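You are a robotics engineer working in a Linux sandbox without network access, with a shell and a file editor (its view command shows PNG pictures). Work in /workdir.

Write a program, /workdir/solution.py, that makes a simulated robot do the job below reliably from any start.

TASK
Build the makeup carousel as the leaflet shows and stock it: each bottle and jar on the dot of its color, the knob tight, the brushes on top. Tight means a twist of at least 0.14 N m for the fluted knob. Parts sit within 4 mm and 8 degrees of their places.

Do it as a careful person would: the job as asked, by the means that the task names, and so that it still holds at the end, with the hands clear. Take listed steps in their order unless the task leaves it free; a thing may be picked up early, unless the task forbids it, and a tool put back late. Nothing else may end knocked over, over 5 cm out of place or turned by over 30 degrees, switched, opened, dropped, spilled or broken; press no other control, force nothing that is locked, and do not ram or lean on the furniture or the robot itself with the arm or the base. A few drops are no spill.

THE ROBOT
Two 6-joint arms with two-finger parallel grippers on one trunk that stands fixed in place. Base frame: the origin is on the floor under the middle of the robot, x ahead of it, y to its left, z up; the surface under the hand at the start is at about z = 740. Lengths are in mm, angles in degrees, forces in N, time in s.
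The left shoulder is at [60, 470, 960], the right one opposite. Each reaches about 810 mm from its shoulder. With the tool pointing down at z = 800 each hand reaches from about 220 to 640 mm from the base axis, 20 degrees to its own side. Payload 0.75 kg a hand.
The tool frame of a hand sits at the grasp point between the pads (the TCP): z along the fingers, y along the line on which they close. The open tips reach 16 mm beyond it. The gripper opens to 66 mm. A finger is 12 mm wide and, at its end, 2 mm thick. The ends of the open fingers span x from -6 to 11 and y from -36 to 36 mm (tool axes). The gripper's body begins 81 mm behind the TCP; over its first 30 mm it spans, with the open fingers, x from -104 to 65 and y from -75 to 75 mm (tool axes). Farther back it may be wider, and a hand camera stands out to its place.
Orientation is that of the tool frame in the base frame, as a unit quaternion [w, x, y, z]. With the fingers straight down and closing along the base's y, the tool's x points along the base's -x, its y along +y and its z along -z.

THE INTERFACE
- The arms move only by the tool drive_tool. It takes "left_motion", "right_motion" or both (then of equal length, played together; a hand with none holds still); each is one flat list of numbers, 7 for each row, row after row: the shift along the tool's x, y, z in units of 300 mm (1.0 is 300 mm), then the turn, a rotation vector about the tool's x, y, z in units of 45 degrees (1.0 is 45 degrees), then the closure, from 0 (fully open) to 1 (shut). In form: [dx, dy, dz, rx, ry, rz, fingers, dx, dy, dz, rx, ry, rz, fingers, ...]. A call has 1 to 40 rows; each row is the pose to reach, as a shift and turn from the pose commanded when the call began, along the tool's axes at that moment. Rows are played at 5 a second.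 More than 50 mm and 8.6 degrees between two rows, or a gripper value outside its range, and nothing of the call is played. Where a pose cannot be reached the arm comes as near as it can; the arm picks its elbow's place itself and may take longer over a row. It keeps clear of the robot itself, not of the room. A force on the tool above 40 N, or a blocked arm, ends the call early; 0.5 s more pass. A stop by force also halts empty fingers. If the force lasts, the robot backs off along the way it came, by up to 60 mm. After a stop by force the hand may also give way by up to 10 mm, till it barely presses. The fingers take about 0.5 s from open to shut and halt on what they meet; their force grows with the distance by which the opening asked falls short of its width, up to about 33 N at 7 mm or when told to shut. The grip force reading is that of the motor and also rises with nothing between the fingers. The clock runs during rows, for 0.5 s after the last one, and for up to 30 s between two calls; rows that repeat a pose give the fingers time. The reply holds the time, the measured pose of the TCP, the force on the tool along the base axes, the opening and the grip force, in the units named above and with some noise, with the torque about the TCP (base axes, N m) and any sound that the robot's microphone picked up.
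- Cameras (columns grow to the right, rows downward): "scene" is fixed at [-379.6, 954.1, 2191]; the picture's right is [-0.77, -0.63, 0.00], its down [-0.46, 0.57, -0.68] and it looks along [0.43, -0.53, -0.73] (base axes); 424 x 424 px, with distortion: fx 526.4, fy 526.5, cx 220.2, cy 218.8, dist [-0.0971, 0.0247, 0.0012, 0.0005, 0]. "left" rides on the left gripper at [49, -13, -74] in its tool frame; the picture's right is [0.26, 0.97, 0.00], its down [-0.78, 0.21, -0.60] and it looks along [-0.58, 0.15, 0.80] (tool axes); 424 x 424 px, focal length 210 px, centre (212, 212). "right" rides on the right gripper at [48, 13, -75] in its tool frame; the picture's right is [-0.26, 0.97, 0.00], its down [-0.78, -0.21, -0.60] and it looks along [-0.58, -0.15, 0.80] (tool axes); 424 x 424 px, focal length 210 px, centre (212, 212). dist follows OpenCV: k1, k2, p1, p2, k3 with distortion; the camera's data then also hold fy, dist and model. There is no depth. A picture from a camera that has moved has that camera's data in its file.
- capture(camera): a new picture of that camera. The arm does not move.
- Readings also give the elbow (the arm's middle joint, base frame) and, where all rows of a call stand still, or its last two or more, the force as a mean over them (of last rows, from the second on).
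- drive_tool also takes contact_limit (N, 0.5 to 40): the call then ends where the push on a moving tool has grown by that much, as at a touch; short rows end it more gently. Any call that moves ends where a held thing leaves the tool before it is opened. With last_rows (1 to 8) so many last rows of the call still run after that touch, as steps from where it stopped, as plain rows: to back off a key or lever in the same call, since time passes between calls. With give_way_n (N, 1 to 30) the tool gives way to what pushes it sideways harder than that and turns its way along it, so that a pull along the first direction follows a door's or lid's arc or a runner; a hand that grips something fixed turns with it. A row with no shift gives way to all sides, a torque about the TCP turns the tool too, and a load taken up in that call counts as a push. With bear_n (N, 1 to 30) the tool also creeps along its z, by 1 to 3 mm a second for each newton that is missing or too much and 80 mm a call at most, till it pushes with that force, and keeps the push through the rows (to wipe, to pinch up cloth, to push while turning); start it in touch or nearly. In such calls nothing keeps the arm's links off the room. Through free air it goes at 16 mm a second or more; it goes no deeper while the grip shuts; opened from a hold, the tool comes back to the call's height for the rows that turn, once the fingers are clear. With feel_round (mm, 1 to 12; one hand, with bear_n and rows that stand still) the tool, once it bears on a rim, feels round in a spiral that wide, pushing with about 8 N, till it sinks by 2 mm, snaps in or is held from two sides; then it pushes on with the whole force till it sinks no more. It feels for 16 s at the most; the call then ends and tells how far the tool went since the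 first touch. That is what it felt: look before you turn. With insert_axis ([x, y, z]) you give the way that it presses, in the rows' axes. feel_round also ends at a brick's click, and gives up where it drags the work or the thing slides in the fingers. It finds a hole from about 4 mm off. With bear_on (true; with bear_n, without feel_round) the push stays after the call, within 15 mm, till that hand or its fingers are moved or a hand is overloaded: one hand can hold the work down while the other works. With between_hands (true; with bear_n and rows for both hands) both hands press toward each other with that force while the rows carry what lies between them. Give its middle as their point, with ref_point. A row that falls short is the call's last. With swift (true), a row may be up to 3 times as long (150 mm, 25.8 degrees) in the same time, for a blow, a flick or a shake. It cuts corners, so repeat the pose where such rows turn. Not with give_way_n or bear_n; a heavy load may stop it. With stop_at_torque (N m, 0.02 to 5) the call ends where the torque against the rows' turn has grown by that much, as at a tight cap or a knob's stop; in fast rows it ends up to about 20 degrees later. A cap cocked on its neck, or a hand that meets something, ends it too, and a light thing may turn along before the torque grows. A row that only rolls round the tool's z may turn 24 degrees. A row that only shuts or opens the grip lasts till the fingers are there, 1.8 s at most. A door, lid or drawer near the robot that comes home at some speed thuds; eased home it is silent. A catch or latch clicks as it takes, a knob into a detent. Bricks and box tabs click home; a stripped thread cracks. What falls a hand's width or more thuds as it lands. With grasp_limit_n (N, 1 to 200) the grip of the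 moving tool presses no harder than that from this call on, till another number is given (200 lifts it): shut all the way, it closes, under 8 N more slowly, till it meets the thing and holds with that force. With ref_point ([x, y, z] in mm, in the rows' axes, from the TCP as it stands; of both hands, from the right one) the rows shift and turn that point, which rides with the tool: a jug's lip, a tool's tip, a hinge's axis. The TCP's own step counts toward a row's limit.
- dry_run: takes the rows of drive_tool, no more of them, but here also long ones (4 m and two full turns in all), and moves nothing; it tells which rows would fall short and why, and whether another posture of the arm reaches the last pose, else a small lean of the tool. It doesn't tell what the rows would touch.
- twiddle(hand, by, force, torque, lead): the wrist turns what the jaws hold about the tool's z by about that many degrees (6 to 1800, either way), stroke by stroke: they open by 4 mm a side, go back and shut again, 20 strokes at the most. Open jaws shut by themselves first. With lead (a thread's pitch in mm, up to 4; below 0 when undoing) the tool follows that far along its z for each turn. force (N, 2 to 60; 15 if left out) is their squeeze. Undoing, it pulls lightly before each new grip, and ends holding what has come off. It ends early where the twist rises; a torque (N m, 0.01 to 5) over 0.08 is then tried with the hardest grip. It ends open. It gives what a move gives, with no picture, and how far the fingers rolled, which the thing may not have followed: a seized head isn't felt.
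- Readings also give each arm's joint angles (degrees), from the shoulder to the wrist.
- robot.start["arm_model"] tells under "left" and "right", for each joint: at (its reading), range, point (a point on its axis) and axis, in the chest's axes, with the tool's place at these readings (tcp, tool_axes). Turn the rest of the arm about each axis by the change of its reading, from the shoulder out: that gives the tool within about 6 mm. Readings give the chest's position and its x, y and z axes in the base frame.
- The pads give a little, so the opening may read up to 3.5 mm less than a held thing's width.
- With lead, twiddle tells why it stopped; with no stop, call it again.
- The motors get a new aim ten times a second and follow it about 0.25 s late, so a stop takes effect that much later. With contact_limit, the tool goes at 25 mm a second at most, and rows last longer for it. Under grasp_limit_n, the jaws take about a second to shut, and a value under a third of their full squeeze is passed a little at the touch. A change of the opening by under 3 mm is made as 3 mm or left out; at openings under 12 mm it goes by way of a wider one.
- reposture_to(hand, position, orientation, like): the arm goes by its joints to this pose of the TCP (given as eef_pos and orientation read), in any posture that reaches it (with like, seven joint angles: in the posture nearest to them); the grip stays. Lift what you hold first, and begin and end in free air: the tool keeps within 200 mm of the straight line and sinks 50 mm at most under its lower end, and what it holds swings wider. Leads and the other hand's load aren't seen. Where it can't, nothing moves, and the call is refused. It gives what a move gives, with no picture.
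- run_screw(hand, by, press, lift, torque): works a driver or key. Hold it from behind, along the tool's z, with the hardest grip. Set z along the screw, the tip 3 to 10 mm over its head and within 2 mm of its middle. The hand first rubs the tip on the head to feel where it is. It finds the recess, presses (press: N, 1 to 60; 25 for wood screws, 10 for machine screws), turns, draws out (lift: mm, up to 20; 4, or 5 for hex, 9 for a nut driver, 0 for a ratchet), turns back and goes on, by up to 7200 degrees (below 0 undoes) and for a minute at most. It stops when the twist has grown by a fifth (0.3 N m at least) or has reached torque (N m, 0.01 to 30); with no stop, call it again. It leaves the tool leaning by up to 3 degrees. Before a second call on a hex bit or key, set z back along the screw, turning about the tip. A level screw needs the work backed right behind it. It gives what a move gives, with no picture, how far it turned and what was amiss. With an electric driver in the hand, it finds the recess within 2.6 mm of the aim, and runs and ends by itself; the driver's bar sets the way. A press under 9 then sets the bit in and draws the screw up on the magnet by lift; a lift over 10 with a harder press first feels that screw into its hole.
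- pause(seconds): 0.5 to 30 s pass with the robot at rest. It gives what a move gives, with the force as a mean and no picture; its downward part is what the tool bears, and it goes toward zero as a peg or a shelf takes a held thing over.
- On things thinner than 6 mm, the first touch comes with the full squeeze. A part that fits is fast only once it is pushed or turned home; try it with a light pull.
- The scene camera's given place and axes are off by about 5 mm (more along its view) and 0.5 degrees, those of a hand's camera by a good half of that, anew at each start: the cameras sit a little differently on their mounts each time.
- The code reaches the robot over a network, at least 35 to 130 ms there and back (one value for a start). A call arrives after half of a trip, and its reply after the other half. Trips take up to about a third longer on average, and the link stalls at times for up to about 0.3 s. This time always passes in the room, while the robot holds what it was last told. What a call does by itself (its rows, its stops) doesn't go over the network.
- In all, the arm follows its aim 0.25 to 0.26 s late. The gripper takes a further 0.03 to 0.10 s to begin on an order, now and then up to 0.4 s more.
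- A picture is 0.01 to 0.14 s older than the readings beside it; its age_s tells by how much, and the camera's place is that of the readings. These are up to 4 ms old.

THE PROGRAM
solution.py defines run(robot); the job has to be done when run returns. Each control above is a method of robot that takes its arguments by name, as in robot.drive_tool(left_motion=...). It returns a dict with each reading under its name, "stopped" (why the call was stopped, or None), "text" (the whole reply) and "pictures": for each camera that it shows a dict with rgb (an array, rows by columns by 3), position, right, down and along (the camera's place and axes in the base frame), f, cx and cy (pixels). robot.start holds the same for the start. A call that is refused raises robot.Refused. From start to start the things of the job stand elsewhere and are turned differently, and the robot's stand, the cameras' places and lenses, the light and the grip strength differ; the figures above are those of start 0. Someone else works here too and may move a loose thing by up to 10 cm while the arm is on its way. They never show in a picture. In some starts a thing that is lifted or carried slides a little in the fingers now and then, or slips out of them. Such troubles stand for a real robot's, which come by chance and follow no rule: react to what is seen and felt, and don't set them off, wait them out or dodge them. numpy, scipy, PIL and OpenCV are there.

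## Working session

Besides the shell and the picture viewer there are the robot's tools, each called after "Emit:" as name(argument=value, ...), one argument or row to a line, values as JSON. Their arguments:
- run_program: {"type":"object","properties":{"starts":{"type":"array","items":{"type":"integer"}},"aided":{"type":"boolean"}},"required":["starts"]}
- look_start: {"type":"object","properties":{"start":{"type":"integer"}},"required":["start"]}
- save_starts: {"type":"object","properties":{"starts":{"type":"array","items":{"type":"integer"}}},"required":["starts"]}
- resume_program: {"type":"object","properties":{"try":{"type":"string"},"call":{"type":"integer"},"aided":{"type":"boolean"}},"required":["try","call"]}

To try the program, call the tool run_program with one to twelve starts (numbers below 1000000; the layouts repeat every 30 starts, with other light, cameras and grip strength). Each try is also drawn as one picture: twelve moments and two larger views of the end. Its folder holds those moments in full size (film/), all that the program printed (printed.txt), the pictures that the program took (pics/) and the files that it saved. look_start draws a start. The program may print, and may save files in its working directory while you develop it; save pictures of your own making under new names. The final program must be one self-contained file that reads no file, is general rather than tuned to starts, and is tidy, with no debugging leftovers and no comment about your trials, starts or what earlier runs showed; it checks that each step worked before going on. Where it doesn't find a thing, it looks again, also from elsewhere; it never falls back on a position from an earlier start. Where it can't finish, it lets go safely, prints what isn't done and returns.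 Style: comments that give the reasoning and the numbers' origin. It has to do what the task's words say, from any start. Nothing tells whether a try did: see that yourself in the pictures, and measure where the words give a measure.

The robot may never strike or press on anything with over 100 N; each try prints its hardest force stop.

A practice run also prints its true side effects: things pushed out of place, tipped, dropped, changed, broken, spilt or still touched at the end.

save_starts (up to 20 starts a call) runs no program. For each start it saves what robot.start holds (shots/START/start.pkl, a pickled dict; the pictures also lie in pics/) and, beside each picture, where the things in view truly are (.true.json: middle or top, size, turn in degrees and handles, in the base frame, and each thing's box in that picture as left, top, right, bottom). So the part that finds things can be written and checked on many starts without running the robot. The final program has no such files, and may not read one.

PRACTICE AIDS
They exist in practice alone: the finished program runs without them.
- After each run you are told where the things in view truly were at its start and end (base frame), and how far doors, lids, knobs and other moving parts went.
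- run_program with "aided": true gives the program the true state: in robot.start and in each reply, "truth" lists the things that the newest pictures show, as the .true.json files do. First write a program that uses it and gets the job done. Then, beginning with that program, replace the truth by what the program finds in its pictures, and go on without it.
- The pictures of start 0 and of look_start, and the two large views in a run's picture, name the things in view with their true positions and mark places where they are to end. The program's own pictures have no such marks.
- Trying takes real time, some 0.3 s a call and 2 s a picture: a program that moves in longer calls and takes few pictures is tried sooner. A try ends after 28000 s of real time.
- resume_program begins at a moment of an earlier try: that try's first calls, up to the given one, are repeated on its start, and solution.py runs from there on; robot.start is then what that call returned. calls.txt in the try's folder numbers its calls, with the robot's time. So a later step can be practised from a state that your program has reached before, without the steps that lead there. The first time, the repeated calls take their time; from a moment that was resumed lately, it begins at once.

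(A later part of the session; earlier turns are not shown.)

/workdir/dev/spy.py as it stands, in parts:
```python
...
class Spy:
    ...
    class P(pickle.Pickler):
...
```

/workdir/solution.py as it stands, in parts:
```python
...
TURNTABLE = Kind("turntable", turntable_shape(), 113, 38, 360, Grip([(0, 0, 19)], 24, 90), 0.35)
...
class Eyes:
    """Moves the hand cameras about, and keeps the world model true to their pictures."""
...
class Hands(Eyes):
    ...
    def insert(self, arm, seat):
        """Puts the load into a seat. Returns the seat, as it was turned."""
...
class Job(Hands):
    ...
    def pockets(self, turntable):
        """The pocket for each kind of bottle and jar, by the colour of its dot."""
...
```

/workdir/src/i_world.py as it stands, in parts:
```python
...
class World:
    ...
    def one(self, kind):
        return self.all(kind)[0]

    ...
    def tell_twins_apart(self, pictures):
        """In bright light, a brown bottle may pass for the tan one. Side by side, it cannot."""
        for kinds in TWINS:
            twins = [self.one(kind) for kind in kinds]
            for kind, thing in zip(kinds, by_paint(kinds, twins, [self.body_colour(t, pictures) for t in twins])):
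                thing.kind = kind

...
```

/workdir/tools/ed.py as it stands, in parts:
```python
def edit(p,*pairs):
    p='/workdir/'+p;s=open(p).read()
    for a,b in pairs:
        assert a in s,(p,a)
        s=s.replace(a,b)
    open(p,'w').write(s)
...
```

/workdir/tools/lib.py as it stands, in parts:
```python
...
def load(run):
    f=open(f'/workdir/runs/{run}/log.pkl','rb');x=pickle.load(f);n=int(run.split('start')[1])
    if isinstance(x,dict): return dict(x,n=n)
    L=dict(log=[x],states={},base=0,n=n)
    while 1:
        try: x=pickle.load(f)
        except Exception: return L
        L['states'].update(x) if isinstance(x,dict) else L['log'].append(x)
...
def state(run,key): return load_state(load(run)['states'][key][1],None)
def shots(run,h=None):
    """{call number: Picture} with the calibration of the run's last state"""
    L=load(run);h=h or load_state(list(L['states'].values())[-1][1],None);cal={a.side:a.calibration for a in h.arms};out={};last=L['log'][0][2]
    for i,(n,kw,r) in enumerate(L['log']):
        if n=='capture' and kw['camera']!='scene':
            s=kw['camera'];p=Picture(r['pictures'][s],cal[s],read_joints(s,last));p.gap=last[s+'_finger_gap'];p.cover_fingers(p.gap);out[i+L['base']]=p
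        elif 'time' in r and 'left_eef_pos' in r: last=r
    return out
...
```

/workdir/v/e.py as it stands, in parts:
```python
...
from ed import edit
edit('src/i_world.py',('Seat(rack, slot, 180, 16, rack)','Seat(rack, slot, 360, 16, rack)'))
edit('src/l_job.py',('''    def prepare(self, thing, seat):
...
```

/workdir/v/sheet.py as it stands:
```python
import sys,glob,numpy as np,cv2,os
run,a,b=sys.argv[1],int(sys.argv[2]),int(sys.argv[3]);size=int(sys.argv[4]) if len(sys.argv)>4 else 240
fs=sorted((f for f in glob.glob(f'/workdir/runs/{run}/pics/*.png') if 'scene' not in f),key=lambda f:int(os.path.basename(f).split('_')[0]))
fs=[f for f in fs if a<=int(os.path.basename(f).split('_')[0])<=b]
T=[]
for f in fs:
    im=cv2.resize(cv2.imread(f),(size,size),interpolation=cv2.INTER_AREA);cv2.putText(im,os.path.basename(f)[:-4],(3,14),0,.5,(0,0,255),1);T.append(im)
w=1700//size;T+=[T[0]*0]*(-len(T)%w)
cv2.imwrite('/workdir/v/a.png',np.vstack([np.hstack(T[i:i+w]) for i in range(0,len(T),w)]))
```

```bash
cd /workdir; python3 - <<'E'
import sys;sys.path.insert(0,'tools')
from ed import edit
edit('src/i_world.py',('''"""In bright light, a brown bottle may pass for the tan one. Side by side, it cannot."""''','''"""Taken alone, a tan bottle in the shade is like a brown one in the light. Their difference is surer."""'''))
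E
rm -rf v/src_052; cp -r src v/src_052; python3 tools/build.py; awk 'length>120' solution.py; cp solution.py v/final_052.py; diff v/final_051.py solution.py; cat > v/i3.py <<'E'
import sys;sys.path.insert(0,'/workdir/tools')
from lib import *
Eyes.log=lambda s,*a:None
L=load('044_start113');print(list(L['states']))
h=state('044_start113','turntable');tt=h.world.one(TURNTABLE);n=L['states']['turntable'][0];P=shots('044_start113',h);ks=[k for k in sorted(P) if k>n][:4];print(n,ks)
h.gauge=lambda arm,t:[P[k] for k in ks if P[k].calibration is arm.calibration]
print({k.name:s.local[:2,3] for k,s in h.pockets(tt).items()})
E
python3 v/i3.py
```

```text
2682 lines
1225a1226
> TWINS = [JARS, LACQUERS, FOUNDATIONS]   # pairs that differ by their paint alone
1227c1228,1238
< KIT = [TURNTABLE, FOOT, DECK, RACK, PERFUME, *LACQUERS, *JARS, *FOUNDATIONS, *[BRUSH] * 4, RING, COLUMN, KNOB]
---
> KIT = [TURNTABLE, FOOT, DECK, RACK, PERFUME, *LACQUERS, *JARS, *FOUNDATIONS[::-1], *[BRUSH] * 4, RING, COLUMN, KNOB]
> 
> 
> def by_paint(kinds, pair, tints):
>     """A pair of things or dots that have these tints, put in the order of two kinds."""
>     paints = np.subtract(*(PAINTS[kind.name.split()[0]] for kind in kinds))
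>     # 1 if the tints differ just as the paints do, -1 if the other way round.
>     sign = np.subtract(*tints) @ paints / (paints @ paints)
>     if abs(sign) < 0.3:
>         raise Trouble("the colours of the %s and the %s look alike" % tuple(kind.name for kind in kinds))
>     return pair if sign > 0 else pair[::-1]
1257c1268
< LANDMARKS = [FOOT, TURNTABLE, DECK, PERFUME, *LACQUERS, FOUNDATIONS[0]]   # none is like anything else
---
> LANDMARKS = [FOOT, TURNTABLE, DECK, PERFUME, *LACQUERS, FOUNDATIONS[0]]   # the easiest to find by colour
1299c1310
<         self.kind, self.name = kind, kind.name
---
>         self.kind = kind
1325a1337,1340
>     def name(self):
>         return self.kind.name
> 
>     @property
1558,1572c1573,1602
<     def dot_colours(self, pictures):
<         """The tint of the dot in each of the turntable's pockets."""
<         turntable, tints = self.one(TURNTABLE), []
<         for at, _ in POCKETS:
<             points, seen = np.c_[polygon(6, at), np.full(24, FLOOR + 0.5)], []
<             for p in pictures:
<                 T = inverse(p.camera) @ turntable.T
<                 pixels = p.project(carry(T, points))
<                 shown = p.shows(pixels) & (carry(T, points)[:, 2] > 30)
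<                 for shape, where in [(TURNTABLE.shape, T), *self.in_the_way(turntable, p.camera)]:
<                     shown &= shape.cast(carry(inverse(where) @ T, points), inverse(where)[:3, 3], -0.4)[0] < 0
<                 u, v = np.rint(pixels[shown]).astype(int).T
<                 seen += list(p.tints[v, u])
<             tints.append(np.median(seen, 0) if seen else None)
<         return tints
---
>     def colour_at(self, thing, points, pictures, solid=-1):
>         """The tint at some points that lie on a thing, or within one of its solids."""
>         seen = []
>         for p in pictures:
>             T = inverse(p.camera) @ thing.T
>             pixels = p.project(carry(T, points))
>             shown = p.shows(pixels) & (carry(T, points)[:, 2] > 30)
>             shown &= thing.kind.shape.cast(points, inverse(T)[:3, 3], -0.4)[0] == solid
>             for shape, where in self.in_the_way(thing, p.camera):
>                 shown &= shape.cast(carry(inverse(where) @ T, points), inverse(where)[:3, 3], -0.4)[0] < 0
>             u, v = np.rint(pixels[shown]).astype(int).T
>             seen += list(p.tints[v, u])
>         if not seen:
>             raise Trouble("a colour of the %s is not to be seen" % thing.name)
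>         return np.median(seen, 0)
> 
>     def dot_colour(self, at, pictures):
>         return self.colour_at(self.one(TURNTABLE), np.c_[polygon(6, at), np.full(24, FLOOR + 0.5)], pictures)
> 
>     def body_colour(self, thing, pictures):
>         heights = np.linspace(0.2, 0.6, 4) * thing.kind.height
>         points = np.vstack([np.c_[polygon(0.55 * thing.kind.radius), np.full(24, z)] for z in heights])
>         return self.colour_at(thing, points, self.best_views(thing, pictures), 0)
> 
>     def tell_twins_apart(self, pictures):
>         """Taken alone, a tan bottle in the shade is like a brown one in the light. Their difference is surer."""
>         for kinds in TWINS:
>             twins = [self.one(kind) for kind in kinds]
>             for kind, thing in zip(kinds, by_paint(kinds, twins, [self.body_colour(t, pictures) for t in twins])):
>                 thing.kind = kind
1976a2007
>         self.world.tell_twins_apart(pictures)
2500,2503c2531
<         tints = self.world.dot_colours([p for arm in self.arms for p in self.gauge(arm, turntable)])
<         if any(tint is None for tint in tints):
<             raise Trouble("not all dots are to be seen")
<         seats = {}
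---
>         pictures, seats = [p for arm in self.arms for p in self.gauge(arm, turntable)], {}
2505,2515c2533,2537
<             order = [i for i, (_, name) in enumerate(POCKETS) if kinds[0].name.endswith(name)]
<             if len(order) == 2:
<                 # 1 if the two dots differ just as the two paints do, -1 if the other way round.
<                 paints = np.subtract(*(PAINTS[kind.name.split()[0]] for kind in kinds))
<                 sign = (tints[order[0]] - tints[order[1]]) @ paints / (paints @ paints)
<                 if abs(sign) < 0.3:
<                     raise Trouble("two dots look alike")
<                 order = order if sign > 0 else order[::-1]
<             for kind, i in zip(kinds, order):
<                 pocket = upright(*POCKETS[i][0], FLOOR)
<                 seats[kind] = Seat(turntable, pocket, kind.period, POCKET_TOP - FLOOR, turntable)
---
>             dots = [at for at, name in POCKETS if kinds[0].name.endswith(name)]
>             if kinds in TWINS:
>                 dots = by_paint(kinds, dots, [self.world.dot_colour(at, pictures) for at in dots])
>             for kind, at in zip(kinds, dots):
>                 seats[kind] = Seat(turntable, upright(*at, FLOOR), kind.period, POCKET_TOP - FLOOR, turntable)
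['survey1', 'foot1', 'trouble1', 'glide ring1', 'trouble2', 'turntable1', 'yellow jar1', 'teal jar1', 'purple lacquer1', 'red lacquer1', 'perfume1', 'tan foundation1', 'brown foundation1', 'column1', 'divider1', 'divider2', 'divider3', 'divider4', 'deck1', 'knob1', 'tight1', 'brush1', 'brush2', 'brush3', 'brush4']Traceback (most recent call last):
  File "/workdir/v/i3.py", line 5, in <module>
    h=state('044_start113','turntable');tt=h.world.one(TURNTABLE);n=L['states']['turntable'][0];P=shots('044_start113',h);ks=[k for k in sorted(P) if k>n][:4];print(n,ks)
  File "/workdir/tools/lib.py", line 39, in state
    def state(run,key): return load_state(load(run)['states'][key][1],None)
                                          ~~~~~~~~~~~~~~~~~~~^^^^^
KeyError: 'turntable'
```

```bash
cd /workdir; sed -i "s/'turntable')/'turntable1')/; s/\['turntable'\]/['turntable1']/" v/i3.py; python3 v/i3.py | tail -2
```

```text
285 [288, 291, 297, 300]
{'yellow jar': array([36.55, 72.6 ]), 'teal jar': array([72.6 , 36.55]), 'purple lacquer': array([ 72.6 , -36.55]), 'red lacquer': array([ 36.55, -72.6 ]), 'perfume': array([-54.1, -56. ]), 'tan foundation': array([-36.55,  72.6 ]), 'brown foundation': array([-72.6 ,  36.55])}
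```

Emit:
run_program(
  starts=[140,141,142,143,144,145,146,147,148,149],
  aided=false,
)

```text
start 140: the program ran to its end; ended at 1446 s after 788 calls; force stops 0; side effects: none; picture: runs/052_start140/film.png
truly, at the start (base frame, mm): carousel foot middle [499.0, 155.0, 766.0], turned -99.0 degrees; glide ring middle [308.0, 22.0, 746.0], turned 122.0 degrees; big turntable middle [512.0, 414.0, 759.0], turned -66.0 degrees; nail lacquer middle [472.0, -282.0, 777.0], turned 133.0 degrees; nail lacquer middle [417.0, -211.0, 777.0], turned -18.0 degrees; balm jar middle [657.0, 114.0, 760.0], turned 160.0 degrees; balm jar middle [338.0, -200.0, 760.0], turned 35.0 degrees; foundation bottle middle [317.0, -119.0, 781.0], turned 117.0 degrees; foundation bottle middle [403.0, -93.0, 781.0], turned -178.0 degrees; perfume bottle middle [379.0, -342.0, 779.0], turned 18.0 degrees; grooved column middle [322.0, 264.0, 801.0], turned -93.0 degrees; divider middle [566.0, -245.0, 794.0], turned 9.0 degrees; divider middle [570.0, -273.0, 794.0], turned -171.0 degrees; divider middle [574.0, -301.0, 794.0], turned 9.0 degrees; divider middle [579.0, -328.0, 794.0], turned -171.0 degrees; top deck middle [532.0, -77.0, 750.0], turned -60.0 degrees
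truly, at the end (base frame, mm): big turntable middle [336.0, -32.0, 785.0], turned -17.0 degrees; nail lacquer middle [350.0, -112.0, 808.0], turned 127.0 degrees; balm jar middle [416.0, -19.0, 791.0], turned 109.0 degrees; balm jar middle [392.0, 26.0, 791.0], turned -175.0 degrees; foundation bottle middle [323.0, 48.0, 812.0], turned 75.0 degrees; foundation bottle middle [279.0, 25.0, 812.0], turned 162.0 degrees; perfume bottle middle [269.0, -69.0, 810.0], turned -17.0 degrees; grooved column middle [337.0, -32.0, 832.0], turned -17.0 degrees; divider middle [319.0, -90.0, 821.0], turned -108.0 degrees; divider middle [354.0, 26.0, 821.0], turned 73.0 degrees; divider middle [278.0, -14.0, 821.0], turned 162.0 degrees; top deck middle [337.0, -31.0, 883.0], turned -17.0 degrees; kabuki brush middle [322.0, 483.0, 775.0], turned 109.0 degrees; kabuki brush middle [293.0, 338.0, 775.0], turned -86.0 degrees; kabuki brush middle [286.0, 541.0, 775.0], turned -88.0 degrees; fluted knob middle [298.0, 151.0, 754.0], turned -101.0 degrees
Try 1 with the column: the column slipped out of the fingers.
Try 1 with the knob: the knob slipped out of the fingers.
Try 2 with the knob: the knob is not where it was.
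Try 3 with the knob: the knob is not where it was.
Try 4 with the knob: the fingers missed the knob.
Try 5 with the knob: the fingers missed the knob.
Try 6 with the knob: the fingers missed the knob.
Try 7 with the knob: the fingers missed the knob.
Giving up: the knob would not go into its place.
Not done: the brush is not in its place; the brush is not in its place; the brush is not in its place; the brush is not in its place; the knob is not in its place; the knob is not tight.

start 141: the program ran to its end; ended at 1768 s after 1026 calls; force stops 0; side effects: none; picture: runs/052_start141/film.png
truly, at the start (base frame, mm): carousel foot middle [543.0, 269.0, 766.0], turned 79.0 degrees; glide ring middle [356.0, 161.0, 746.0], turned 12.0 degrees; big turntable middle [511.0, 544.0, 759.0], turned 171.0 degrees; nail lacquer middle [392.0, -26.0, 777.0], turned 150.0 degrees; nail lacquer middle [340.0, -400.0, 777.0], turned -10.0 degrees; balm jar middle [548.0, 96.0, 760.0], turned -166.0 degrees; balm jar middle [313.0, -231.0, 760.0], turned -121.0 degrees; foundation bottle middle [381.0, -229.0, 781.0], turned 37.0 degrees; foundation bottle middle [433.0, -380.0, 781.0], turned -3.0 degrees; perfume bottle middle [378.0, -95.0, 779.0], turned -114.0 degrees; grooved column middle [310.0, 329.0, 801.0], turned -10.0 degrees; divider middle [545.0, -235.0, 794.0], turned 31.0 degrees; divider middle [559.0, -259.0, 794.0], turned -149.0 degrees; divider middle [574.0, -283.0, 794.0], turned 31.0 degrees; divider middle [588.0, -308.0, 794.0], turned -149.0 degrees; top deck middle [581.0, -48.0, 750.0], turned -143.0 degrees
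truly, at the end (base frame, mm): big turntable middle [322.0, -21.0, 785.0], turned -113.0 degrees; nail lacquer middle [241.0, -26.0, 808.0], turned 71.0 degrees; nail lacquer middle [261.0, -73.0, 808.0], turned -90.0 degrees; balm jar middle [328.0, -102.0, 791.0], turned -101.0 degrees; foundation bottle middle [404.0, -15.0, 812.0], turned -23.0 degrees; foundation bottle middle [384.0, 32.0, 812.0], turned -23.0 degrees; perfume bottle middle [291.0, 51.0, 810.0], turned -112.0 degrees; divider middle [298.0, -77.0, 821.0], turned -113.0 degrees; divider middle [346.0, 35.0, 821.0], turned 68.0 degrees; divider middle [266.0, 2.0, 821.0], turned 158.0 degrees; top deck middle [322.0, -21.0, 883.0], turned 152.0 degrees; kabuki brush middle [336.0, -68.0, 914.0], turned -138.0 degrees; kabuki brush middle [276.0, -34.0, 914.0], turned -42.0 degrees; kabuki brush middle [308.0, 26.0, 914.0], turned -93.0 degrees; kabuki brush middle [369.0, -6.0, 914.0], turned 179.0 degrees; fluted knob middle [322.0, -21.0, 897.0], turned 7.0 degrees
The carousel is built and stocked.

start 142: the program ran to its end; ended at 1709 s after 1008 calls; force stops 0; side effects: none; picture: runs/052_start142/film.png
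truly, at the start (base frame, mm): carousel foot middle [532.0, 119.0, 766.0], turned 31.0 degrees; glide ring middle [324.0, -86.0, 746.0], turned 32.0 degrees; big turntable middle [509.0, 449.0, 759.0], turned 6.0 degrees; nail lacquer middle [560.0, -59.0, 777.0], turned -51.0 degrees; nail lacquer middle [436.0, -73.0, 777.0], turned -97.0 degrees; balm jar middle [383.0, 106.0, 760.0], turned -140.0 degrees; balm jar middle [314.0, -367.0, 760.0], turned -2.0 degrees; foundation bottle middle [492.0, -122.0, 781.0], turned -57.0 degrees; foundation bottle middle [329.0, -210.0, 781.0], turned -87.0 degrees; perfume bottle middle [454.0, -318.0, 779.0], turned -91.0 degrees; grooved column middle [336.0, 189.0, 801.0], turned -72.0 degrees; divider middle [558.0, -281.0, 794.0], turned 19.0 degrees; divider middle [568.0, -308.0, 794.0], turned -161.0 degrees; divider middle [577.0, -334.0, 794.0], turned 19.0 degrees; divider middle [586.0, -361.0, 794.0], turned -161.0 degrees; top deck middle [679.0, -107.0, 750.0], turned 179.0 degrees
truly, at the end (base frame, mm): big turntable middle [350.0, -24.0, 785.0], turned -110.0 degrees; nail lacquer middle [270.0, -33.0, 808.0], turned -118.0 degrees; nail lacquer middle [291.0, -79.0, 808.0], turned -178.0 degrees; balm jar middle [359.0, -104.0, 791.0], turned 143.0 degrees; foundation bottle middle [409.0, 32.0, 812.0], turned -111.0 degrees; perfume bottle middle [317.0, 46.0, 810.0], turned -109.0 degrees; divider middle [328.0, -81.0, 821.0], turned -110.0 degrees; divider middle [372.0, 34.0, 821.0], turned 70.0 degrees; divider middle [293.0, -3.0, 821.0], turned 160.0 degrees; top deck middle [350.0, -24.0, 883.0], turned -113.0 degrees; kabuki brush middle [369.0, -69.0, 914.0], turned -1.0 degrees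; kabuki brush middle [305.0, -43.0, 914.0], turned 73.0 degrees; kabuki brush middle [396.0, -5.0, 914.0], turned 77.0 degrees; kabuki brush middle [332.0, 22.0, 914.0], turned -70.0 degrees; fluted knob middle [350.0, -24.0, 897.0], turned -158.0 degrees; divider holder middle [572.0, -321.0, 750.0], turned 19.0 degrees
The carousel is built and stocked.

start 143: the program ran to its end; ended at 1723 s after 1021 calls; force stops 0; side effects: none; picture: runs/052_start143/film.png
truly, at the start (base frame, mm): carousel foot middle [522.0, 45.0, 766.0], turned 86.0 degrees; glide ring middle [282.0, -47.0, 746.0], turned -81.0 degrees; big turntable middle [444.0, 355.0, 759.0], turned -81.0 degrees; nail lacquer middle [427.0, -121.0, 777.0], turned -118.0 degrees; nail lacquer middle [370.0, -352.0, 777.0], turned -43.0 degrees; balm jar middle [391.0, -477.0, 760.0], turned 120.0 degrees; balm jar middle [331.0, -255.0, 760.0], turned -47.0 degrees; foundation bottle middle [238.0, -256.0, 781.0], turned -24.0 degrees; foundation bottle middle [285.0, 19.0, 781.0], turned 156.0 degrees; perfume bottle middle [448.0, -377.0, 779.0], turned -143.0 degrees; grooved column middle [257.0, 96.0, 801.0], turned -101.0 degrees; divider middle [582.0, -315.0, 794.0], turned -15.0 degrees; divider middle [574.0, -342.0, 794.0], turned 165.0 degrees; divider middle [567.0, -369.0, 794.0], turned -15.0 degrees; divider middle [560.0, -396.0, 794.0], turned 165.0 degrees; top deck middle [543.0, -176.0, 750.0], turned -92.0 degrees
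truly, at the end (base frame, mm): big turntable middle [339.0, -41.0, 785.0], turned 152.0 degrees; nail lacquer middle [341.0, 40.0, 808.0], turned -158.0 degrees; nail lacquer middle [293.0, 25.0, 808.0], turned -118.0 degrees; balm jar middle [258.0, -39.0, 791.0], turned 174.0 degrees; balm jar middle [273.0, -87.0, 791.0], turned 104.0 degrees; foundation bottle middle [337.0, -122.0, 812.0], turned 63.0 degrees; divider middle [368.0, 12.0, 821.0], turned 63.0 degrees; divider middle [285.0, -12.0, 821.0], turned 152.0 degrees; divider middle [310.0, -95.0, 821.0], turned -118.0 degrees; top deck middle [339.0, -41.0, 883.0], turned -26.0 degrees; kabuki brush middle [386.0, -25.0, 914.0], turned -116.0 degrees; kabuki brush middle [355.0, -87.0, 914.0], turned 175.0 degrees; kabuki brush middle [294.0, -57.0, 914.0], turned -13.0 degrees; kabuki brush middle [323.0, 4.0, 914.0], turned 26.0 degrees; fluted knob middle [339.0, -41.0, 897.0], turned 52.0 degrees; divider holder middle [571.0, -356.0, 750.0], turned -15.0 degrees
The carousel is built and stocked.

start 144: the program ran to its end; ended at 1688 s after 1027 calls; force stops 0; side effects: none; picture: runs/052_start144/film.png
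truly, at the start (base frame, mm): carousel foot middle [396.0, 90.0, 766.0], turned -90.0 degrees; glide ring middle [256.0, -39.0, 746.0], turned -106.0 degrees; big turntable middle [422.0, 337.0, 759.0], turned 104.0 degrees; nail lacquer middle [277.0, -268.0, 777.0], turned 43.0 degrees; nail lacquer middle [570.0, -351.0, 777.0], turned 75.0 degrees; balm jar middle [251.0, 70.0, 760.0], turned 26.0 degrees; balm jar middle [253.0, -168.0, 760.0], turned 5.0 degrees; foundation bottle middle [279.0, -378.0, 781.0], turned 162.0 degrees; foundation bottle middle [507.0, 42.0, 781.0], turned 159.0 degrees; perfume bottle middle [223.0, -395.0, 779.0], turned 104.0 degrees; grooved column middle [236.0, 230.0, 801.0], turned -110.0 degrees; divider middle [437.0, -256.0, 794.0], turned 1.0 degrees; divider middle [438.0, -284.0, 794.0], turned -179.0 degrees; divider middle [439.0, -312.0, 794.0], turned 1.0 degrees; divider middle [439.0, -340.0, 794.0], turned -179.0 degrees; top deck middle [441.0, -135.0, 750.0], turned -75.0 degrees
truly, at the end (base frame, mm): big turntable middle [379.0, -35.0, 785.0], turned 162.0 degrees; nail lacquer middle [368.0, 45.0, 808.0], turned -25.0 degrees; nail lacquer middle [322.0, 22.0, 808.0], turned 104.0 degrees; balm jar middle [299.0, -47.0, 791.0], turned 126.0 degrees; balm jar middle [321.0, -92.0, 791.0], turned -101.0 degrees; foundation bottle middle [391.0, -115.0, 812.0], turned -108.0 degrees; divider middle [398.0, 24.0, 821.0], turned 72.0 degrees; divider middle [360.0, -93.0, 821.0], turned -108.0 degrees; divider middle [321.0, -16.0, 821.0], turned 162.0 degrees; top deck middle [379.0, -35.0, 883.0], turned -23.0 degrees; kabuki brush middle [361.0, 10.0, 914.0], turned 7.0 degrees; kabuki brush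 middle [397.0, -80.0, 914.0], turned 21.0 degrees; kabuki brush middle [334.0, -53.0, 914.0], turned -140.0 degrees; kabuki brush middle [425.0, -17.0, 914.0], turned 18.0 degrees; fluted knob middle [379.0, -35.0, 897.0], turned -160.0 degrees; divider holder middle [438.0, -298.0, 750.0], turned 1.0 degrees
Try 1 with the teal jar: the teal jar is not where it was.
The carousel is built and stocked.

start 145: the program ran to its end; ended at 1800 s after 1007 calls; force stops 0; side effects: none; picture: runs/052_start145/film.png
truly, at the start (base frame, mm): carousel foot middle [450.0, 112.0, 766.0], turned -99.0 degrees; glide ring middle [267.0, 64.0, 746.0], turned 59.0 degrees; big turntable middle [404.0, 418.0, 759.0], turned 9.0 degrees; nail lacquer middle [389.0, -158.0, 777.0], turned -52.0 degrees; nail lacquer middle [396.0, -77.0, 777.0], turned -125.0 degrees; balm jar middle [439.0, -413.0, 760.0], turned -60.0 degrees; balm jar middle [422.0, -216.0, 760.0], turned -85.0 degrees; foundation bottle middle [225.0, -78.0, 781.0], turned 158.0 degrees; foundation bottle middle [311.0, -121.0, 781.0], turned -47.0 degrees; perfume bottle middle [290.0, -386.0, 779.0], turned -122.0 degrees; grooved column middle [285.0, 167.0, 801.0], turned 61.0 degrees; divider middle [568.0, -310.0, 794.0], turned -23.0 degrees; divider middle [557.0, -336.0, 794.0], turned 157.0 degrees; divider middle [547.0, -362.0, 794.0], turned -23.0 degrees; divider middle [536.0, -387.0, 794.0], turned 157.0 degrees; top deck middle [566.0, -81.0, 750.0], turned -79.0 degrees
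truly, at the end (base frame, mm): big turntable middle [344.0, -27.0, 785.0], turned -111.0 degrees; nail lacquer middle [263.0, -34.0, 808.0], turned -154.0 degrees; nail lacquer middle [284.0, -81.0, 808.0], turned 169.0 degrees; balm jar middle [352.0, -107.0, 791.0], turned 96.0 degrees; balm jar middle [398.0, -87.0, 791.0], turned 162.0 degrees; perfume bottle middle [312.0, 44.0, 810.0], turned 68.0 degrees; grooved column middle [345.0, -26.0, 832.0], turned 158.0 degrees; divider middle [287.0, -4.0, 821.0], turned 159.0 degrees; divider middle [367.0, 31.0, 821.0], turned 69.0 degrees; divider middle [322.0, -84.0, 821.0], turned -111.0 degrees; top deck middle [347.0, -23.0, 887.0], turned -148.0 degrees; kabuki brush middle [359.0, 25.0, 917.0], turned 116.0 degrees; kabuki brush middle [300.0, -12.0, 919.0], turned -29.0 degrees; kabuki brush middle [336.0, -70.0, 919.0], turned -27.0 degrees; kabuki brush middle [387.0, -1.0, 918.0], turned -54.0 degrees; fluted knob middle [345.0, -26.0, 901.0], turned 79.0 degrees
Try 1 with the teal jar: the teal jar slipped out of the fingers.
Try 1 with the brush: the brush does not sit right.
Try 2 with the brush: the brush is not where it was.
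Try 3 with the brush: the brush is not where it was.
Try 4 with the brush: the brush is not where it was.
Try 5 with the brush: the brush is not where it was.
Try 6 with the brush: the fingers missed the brush.
Try 7 with the brush: the fingers missed the brush.
Giving up: the brush would not go into its place.
Not done: the brush is not in its place.

start 146: the program ran to its end; ended at 1828 s after 1079 calls; force stops 0; side effects: none; picture: runs/052_start146/film.png
truly, at the start (base frame, mm): carousel foot middle [508.0, 69.0, 766.0], turned 167.0 degrees; glide ring middle [334.0, -43.0, 746.0], turned -91.0 degrees; big turntable middle [493.0, 329.0, 759.0], turned -85.0 degrees; nail lacquer middle [336.0, 45.0, 777.0], turned 35.0 degrees; nail lacquer middle [431.0, -425.0, 777.0], turned 93.0 degrees; balm jar middle [646.0, -15.0, 760.0], turned -109.0 degrees; balm jar middle [329.0, -361.0, 760.0], turned 74.0 degrees; foundation bottle middle [442.0, -200.0, 781.0], turned -56.0 degrees; foundation bottle middle [406.0, -263.0, 781.0], turned -41.0 degrees; perfume bottle middle [410.0, -89.0, 779.0], turned -35.0 degrees; grooved column middle [293.0, 209.0, 801.0], turned 166.0 degrees; divider middle [566.0, -294.0, 794.0], turned 6.0 degrees; divider middle [569.0, -321.0, 794.0], turned -174.0 degrees; divider middle [572.0, -349.0, 794.0], turned 6.0 degrees; divider middle [575.0, -377.0, 794.0], turned -174.0 degrees; top deck middle [582.0, -141.0, 750.0], turned -88.0 degrees
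truly, at the end (base frame, mm): big turntable middle [318.0, -59.0, 785.0], turned -30.0 degrees; nail lacquer middle [313.0, -140.0, 808.0], turned 79.0 degrees; nail lacquer middle [364.0, -127.0, 808.0], turned 57.0 degrees; balm jar middle [398.0, -63.0, 791.0], turned -4.0 degrees; balm jar middle [386.0, -14.0, 791.0], turned -157.0 degrees; foundation bottle middle [322.0, 23.0, 812.0], turned -30.0 degrees; foundation bottle middle [274.0, 8.0, 812.0], turned 60.0 degrees; perfume bottle middle [244.0, -81.0, 810.0], turned 151.0 degrees; divider middle [349.0, -5.0, 821.0], turned 61.0 degrees; divider middle [288.0, -112.0, 821.0], turned -119.0 degrees; divider middle [371.0, -90.0, 821.0], turned -29.0 degrees; divider middle [265.0, -29.0, 821.0], turned 150.0 degrees; top deck middle [318.0, -59.0, 883.0], turned -32.0 degrees; kabuki brush middle [270.0, -70.0, 914.0], turned 67.0 degrees; kabuki brush middle [366.0, -48.0, 914.0], turned -57.0 degrees; kabuki brush middle [308.0, -11.0, 914.0], turned 76.0 degrees
Try 1 with the deck: the deck is not where it was.
The carousel is built and stocked.

start 147: the program ran to its end; ended at 1838 s after 1036 calls; force stops 0; side effects: none; picture: runs/052_start147/film.png
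truly, at the start (base frame, mm): carousel foot middle [501.0, 115.0, 766.0], turned -176.0 degrees; glide ring middle [296.0, -70.0, 746.0], turned -72.0 degrees; big turntable middle [457.0, 419.0, 759.0], turned 69.0 degrees; nail lacquer middle [243.0, -187.0, 777.0], turned -167.0 degrees; nail lacquer middle [493.0, -444.0, 777.0], turned 109.0 degrees; balm jar middle [391.0, -18.0, 760.0], turned -68.0 degrees; balm jar middle [297.0, -367.0, 760.0], turned -67.0 degrees; foundation bottle middle [416.0, -324.0, 781.0], turned 152.0 degrees; foundation bottle middle [383.0, -156.0, 781.0], turned 57.0 degrees; perfume bottle middle [343.0, 66.0, 779.0], turned 13.0 degrees; grooved column middle [243.0, 230.0, 801.0], turned -76.0 degrees; divider middle [565.0, -261.0, 794.0], turned -15.0 degrees; divider middle [557.0, -288.0, 794.0], turned 165.0 degrees; divider middle [550.0, -315.0, 794.0], turned -15.0 degrees; divider middle [543.0, -342.0, 794.0], turned 165.0 degrees; top deck middle [585.0, -90.0, 750.0], turned 106.0 degrees
truly, at the end (base frame, mm): big turntable middle [322.0, -10.0, 785.0], turned -25.0 degrees; nail lacquer middle [323.0, -91.0, 808.0], turned -153.0 degrees; balm jar middle [386.0, 39.0, 791.0], turned -130.0 degrees; foundation bottle middle [320.0, 71.0, 812.0], turned -115.0 degrees; foundation bottle middle [272.0, 54.0, 812.0], turned 64.0 degrees; perfume bottle middle [249.0, -37.0, 810.0], turned 154.0 degrees; divider middle [348.0, 44.0, 821.0], turned 65.0 degrees; divider middle [295.0, -66.0, 821.0], turned -115.0 degrees; divider middle [267.0, 16.0, 821.0], turned 154.0 degrees; top deck middle [322.0, -11.0, 883.0], turned 66.0 degrees; kabuki brush middle [340.0, -56.0, 914.0], turned -92.0 degrees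; kabuki brush middle [305.0, 34.0, 914.0], turned -91.0 degrees; kabuki brush middle [277.0, -29.0, 914.0], turned -62.0 degrees; kabuki brush middle [368.0, 7.0, 914.0], turned -61.0 degrees; fluted knob middle [322.0, -11.0, 897.0], turned 179.0 degrees; divider holder middle [554.0, -301.0, 750.0], turned -15.0 degrees
Try 1 with the glide ring: the glide ring is not where it was.
Try 2 with the glide ring: the glide ring slipped out of the fingers.
The carousel is built and stocked.

start 148: the program ran to its end; ended at 1650 s after 1004 calls; force stops 0; side effects: none; picture: runs/052_start148/film.png
truly, at the start (base frame, mm): carousel foot middle [527.0, 46.0, 766.0], turned -93.0 degrees; glide ring middle [341.0, 24.0, 746.0], turned -70.0 degrees; big turntable middle [513.0, 398.0, 759.0], turned -33.0 degrees; nail lacquer middle [299.0, -474.0, 777.0], turned 58.0 degrees; nail lacquer middle [419.0, -138.0, 777.0], turned -141.0 degrees; balm jar middle [313.0, -84.0, 760.0], turned -69.0 degrees; balm jar middle [522.0, -494.0, 760.0], turned -174.0 degrees; foundation bottle middle [511.0, -163.0, 781.0], turned 4.0 degrees; foundation bottle middle [406.0, -72.0, 781.0], turned -125.0 degrees; perfume bottle middle [308.0, -331.0, 779.0], turned 135.0 degrees; grooved column middle [310.0, 207.0, 801.0], turned 115.0 degrees; divider middle [543.0, -322.0, 794.0], turned 4.0 degrees; divider middle [545.0, -350.0, 794.0], turned -176.0 degrees; divider middle [546.0, -378.0, 794.0], turned 4.0 degrees; divider middle [548.0, -406.0, 794.0], turned -176.0 degrees; top deck middle [680.0, -145.0, 750.0], turned 122.0 degrees
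truly, at the end (base frame, mm): big turntable middle [341.0, -41.0, 785.0], turned -111.0 degrees; nail lacquer middle [260.0, -49.0, 808.0], turned -7.0 degrees; nail lacquer middle [281.0, -95.0, 808.0], turned 147.0 degrees; balm jar middle [349.0, -121.0, 791.0], turned -15.0 degrees; foundation bottle middle [400.0, 14.0, 812.0], turned 159.0 degrees; perfume bottle middle [307.0, 30.0, 810.0], turned 69.0 degrees; divider middle [319.0, -98.0, 821.0], turned -111.0 degrees; divider middle [363.0, 17.0, 821.0], turned 70.0 degrees; divider middle [284.0, -19.0, 821.0], turned 160.0 degrees; top deck middle [341.0, -41.0, 883.0], turned -109.0 degrees; kabuki brush middle [298.0, -61.0, 914.0], turned -52.0 degrees; kabuki brush middle [386.0, -19.0, 914.0], turned -140.0 degrees; kabuki brush middle [320.0, 4.0, 914.0], turned 86.0 degrees; kabuki brush middle [362.0, -84.0, 914.0], turned 14.0 degrees; fluted knob middle [341.0, -41.0, 897.0], turned -52.0 degrees; divider holder middle [545.0, -364.0, 750.0], turned 4.0 degrees
The carousel is built and stocked.

start 149: the program ran to its end; ended at 1180 s after 551 calls; force stops 0; side effects: none; picture: runs/052_start149/film.png
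truly, at the start (base frame, mm): carousel foot middle [446.0, -60.0, 766.0], turned -90.0 degrees; glide ring middle [275.0, -149.0, 746.0], turned -99.0 degrees; big turntable middle [466.0, 354.0, 759.0], turned 161.0 degrees; nail lacquer middle [408.0, 59.0, 777.0], turned 172.0 degrees; nail lacquer middle [325.0, -293.0, 777.0], turned -127.0 degrees; balm jar middle [601.0, -49.0, 760.0], turned -44.0 degrees; balm jar middle [393.0, -572.0, 760.0], turned -15.0 degrees; foundation bottle middle [457.0, -534.0, 781.0], turned 163.0 degrees; foundation bottle middle [353.0, -188.0, 781.0], turned -61.0 degrees; perfume bottle middle [386.0, -483.0, 779.0], turned -89.0 degrees; grooved column middle [323.0, 36.0, 801.0], turned -106.0 degrees; divider middle [602.0, -380.0, 794.0], turned 0.0 degrees; divider middle [603.0, -408.0, 794.0], turned -180.0 degrees; divider middle [603.0, -436.0, 794.0], turned 0.0 degrees; divider middle [603.0, -464.0, 794.0], turned -180.0 degrees; top deck middle [488.0, -238.0, 750.0], turned -88.0 degrees
truly, at the end (base frame, mm): big turntable middle [344.0, -33.0, 785.0], turned -108.0 degrees; nail lacquer middle [265.0, -45.0, 808.0], turned 143.0 degrees; nail lacquer middle [287.0, -91.0, 808.0], turned 137.0 degrees; balm jar middle [356.0, -113.0, 791.0], turned -95.0 degrees; balm jar middle [401.0, -90.0, 791.0], turned -123.0 degrees; foundation bottle middle [425.0, -20.0, 812.0], turned 162.0 degrees; foundation bottle middle [401.0, 25.0, 812.0], turned -108.0 degrees; perfume bottle middle [308.0, 36.0, 810.0], turned -106.0 degrees; grooved column middle [240.0, -282.0, 762.0], turned -179.0 degrees; divider middle [602.0, -380.0, 794.0], turned 0.0 degrees; divider middle [603.0, -408.0, 794.0], turned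 -180.0 degrees; divider middle [603.0, -436.0, 794.0], turned 0.0 degrees; divider middle [603.0, -464.0, 794.0], turned -180.0 degrees; top deck middle [488.0, -238.0, 750.0], turned -88.0 degrees; kabuki brush middle [321.0, 172.0, 775.0], turned -80.0 degrees; kabuki brush middle [419.0, 277.0, 775.0], turned 149.0 degrees
Try 1 with the column: the left hand has come down on something.
Try 2 with the column: the column slipped out of the fingers.
Try 3 with the column: there was no way to move the column.
Try 4 with the column: the column is not where it was.
Try 5 with the column: there was no way to move the column.
Try 6 with the column: there was no way to move the column.
Try 7 with the column: there was no way to move the column.
Giving up: the column would not go into its place.
Not done: the deck is not in its place; the brush is not in its place; the brush is not in its place; the brush is not in its place; the brush is not in its place; the column is not in its place; the knob is not in its place; the divider is not in its place; the divider is not in its place; the divider is not in its place; the divider is not in its place; the knob is not tight.
```

```bash
cd /workdir; ls runs/052_start140/pics | grep png | sort -n | tail -50 | tr '\n' ' '; python3 v/sheet.py 052_start140 660 800 240
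```

```text
619_left.png 620_right.png 621_left.png 627_left.png 629_left.png 634_left.png 643_left.png 649_left.png 652_left.png 657_right.png 659_right.png 671_left.png 672_right.png 673_left.png 679_left.png 690_left.png 696_left.png 702_left.png 705_left.png 711_right.png 714_right.png 722_right.png 725_right.png 727_right.png 730_right.png 735_left.png 737_left.png 748_left.png 752_left.png 755_left.png 758_left.png 761_left.png 764_left.png 766_left.png 769_left.png 772_left.png 776_left.png 778_left.png 787_left.png 790_left.png 793_left.png 796_left.png 806_left.png 809_left.png 813_left.png 816_left.png 825_left.png 828_left.png 831_left.png 833_left.png 
```

View /workdir/v/a.png

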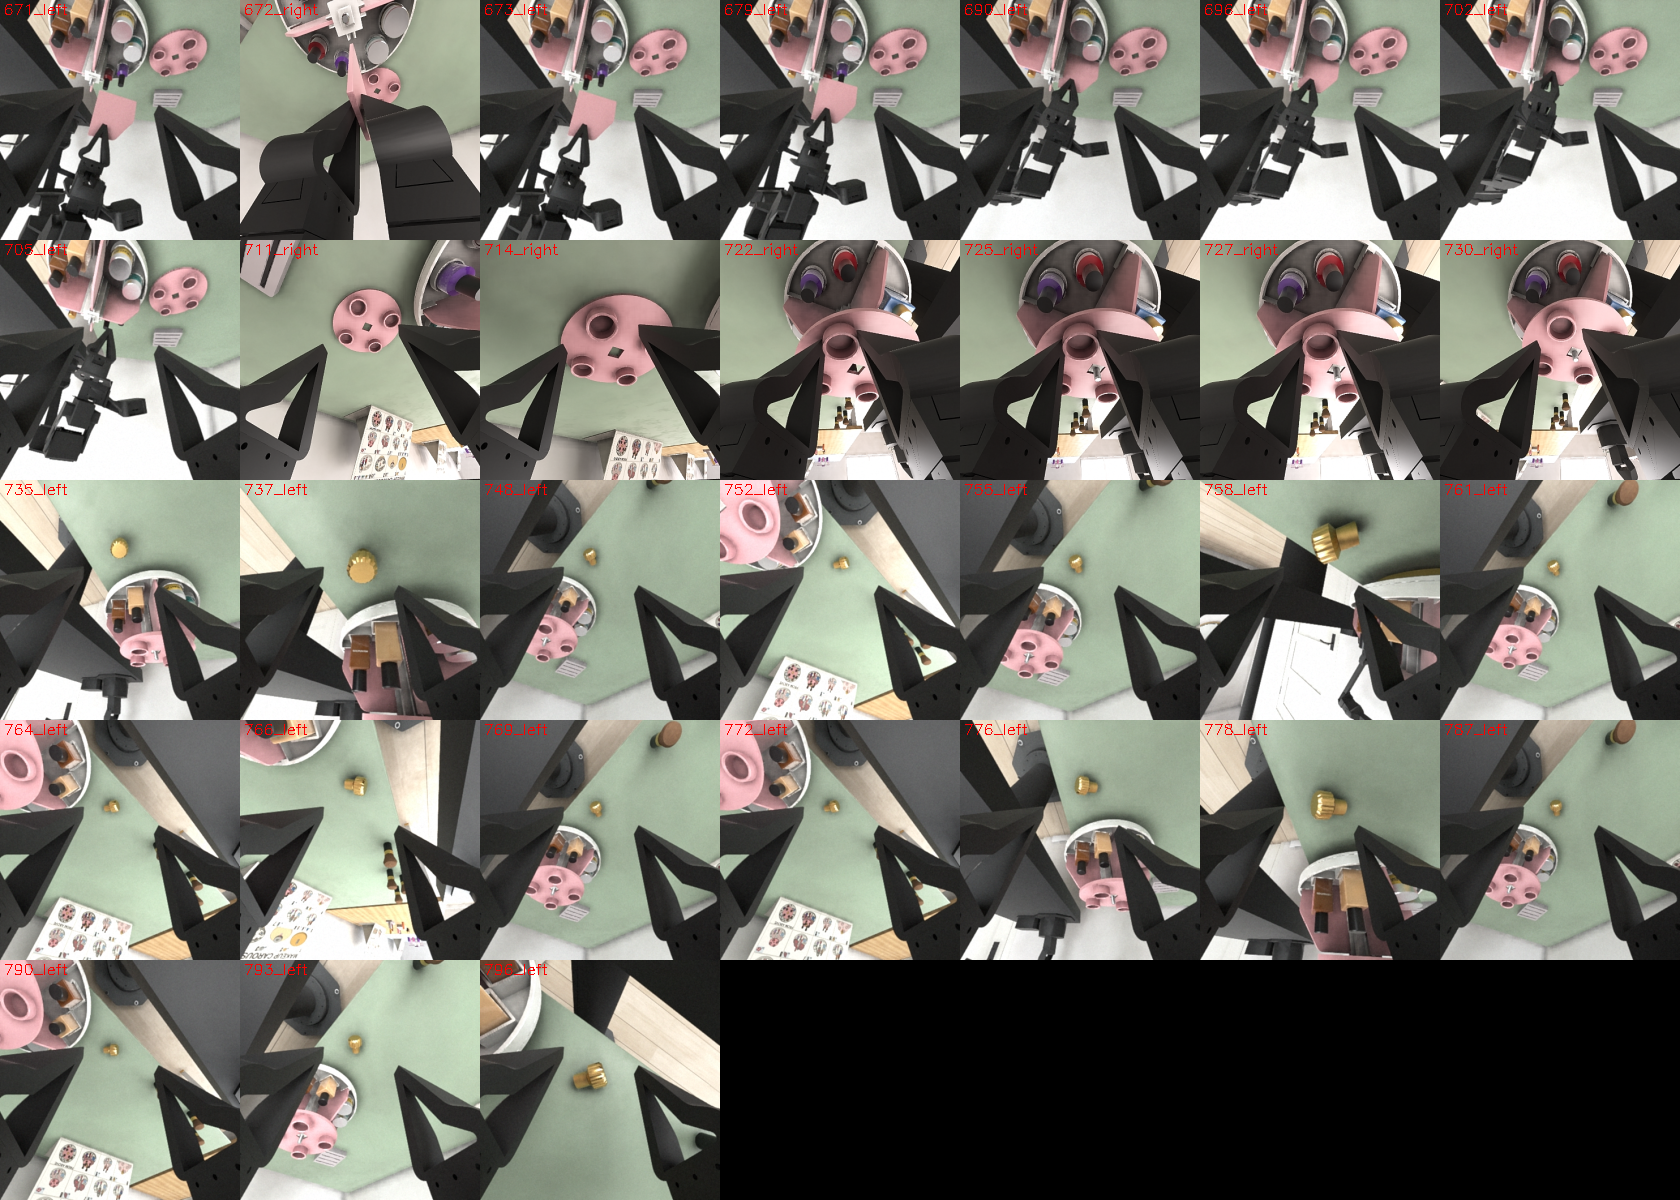

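```bash
cd /workdir; ls runs/052_start145/pics | grep png | sort -n | tail -90 | tr '\n' ' '; python3 v/sheet.py 052_start145 730 935 280; cp v/a.png v/b.png;  ls runs/052_start149/pics | grep png | sort -n | tail -70 | tr '\n' ' '; python3 v/sheet.py 052_start149 480 560 240
```

```text
552_left.png 559_right.png 561_right.png 570_left.png 571_right.png 572_left.png 578_left.png 589_left.png 593_left.png 596_left.png 602_right.png 604_right.png 614_left.png 615_right.png 616_left.png 621_left.png 632_left.png 636_left.png 639_left.png 645_right.png 647_right.png 657_left.png 658_right.png 659_left.png 665_left.png 675_left.png 680_left.png 683_left.png 690_right.png 692_right.png 702_right.png 706_right.png 708_right.png 711_right.png 714_right.png 716_right.png 725_right.png 730_right.png 732_right.png 735_right.png 742_left.png 760_right.png 775_right.png 807_right.png 825_right.png 855_right.png 865_right.png 878_right.png 888_right.png 899_left.png 901_left.png 909_left.png 915_left.png 920_left.png 923_left.png 927_left.png 929_left.png 939_left.png 945_left.png 948_left.png 951_left.png 957_left.png 959_left.png 971_left.png 977_left.png 980_left.png 983_left.png 987_left.png 989_left.png 996_left.png 1001_left.png 1004_left.png 1007_left.png 1008_left.png 1009_right.png 1016_right.png 1017_right.png 1019_right.png 1022_right.png 1024_right.png 1026_right.png 1029_right.png 1031_right.png 1035_right.png 1039_right.png 1041_right.png 1043_right.png 1045_right.png 1056_right.png 1059_right.png 251_right.png 253_right.png 264_right.png 268_right.png 272_right.png 275_right.png 279_right.png 281_right.png 293_right.png 297_right.png 300_right.png 303_right.png 309_left.png 311_left.png 324_left.png 330_left.png 333_left.png 336_left.png 343_right.png 345_right.png 356_right.png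 363_right.png 366_right.png 369_right.png 373_right.png 375_right.png 384_right.png 388_right.png 390_right.png 395_right.png 398_right.png 401_right.png 405_right.png 407_right.png 416_right.png 422_right.png 424_right.png 429_right.png 432_right.png 435_right.png 442_left.png 444_left.png 452_left.png 463_left.png 465_left.png 468_left.png 470_left.png 479_left.png 487_left.png 490_left.png 493_left.png 495_left.png 504_left.png 508_left.png 519_right.png 522_right.png 524_right.png 528_right.png 530_right.png 540_right.png 549_right.png 551_right.png 556_right.png 558_right.png 568_right.png 577_right.png 580_right.png 584_right.png 586_right.png 597_right.png 
```

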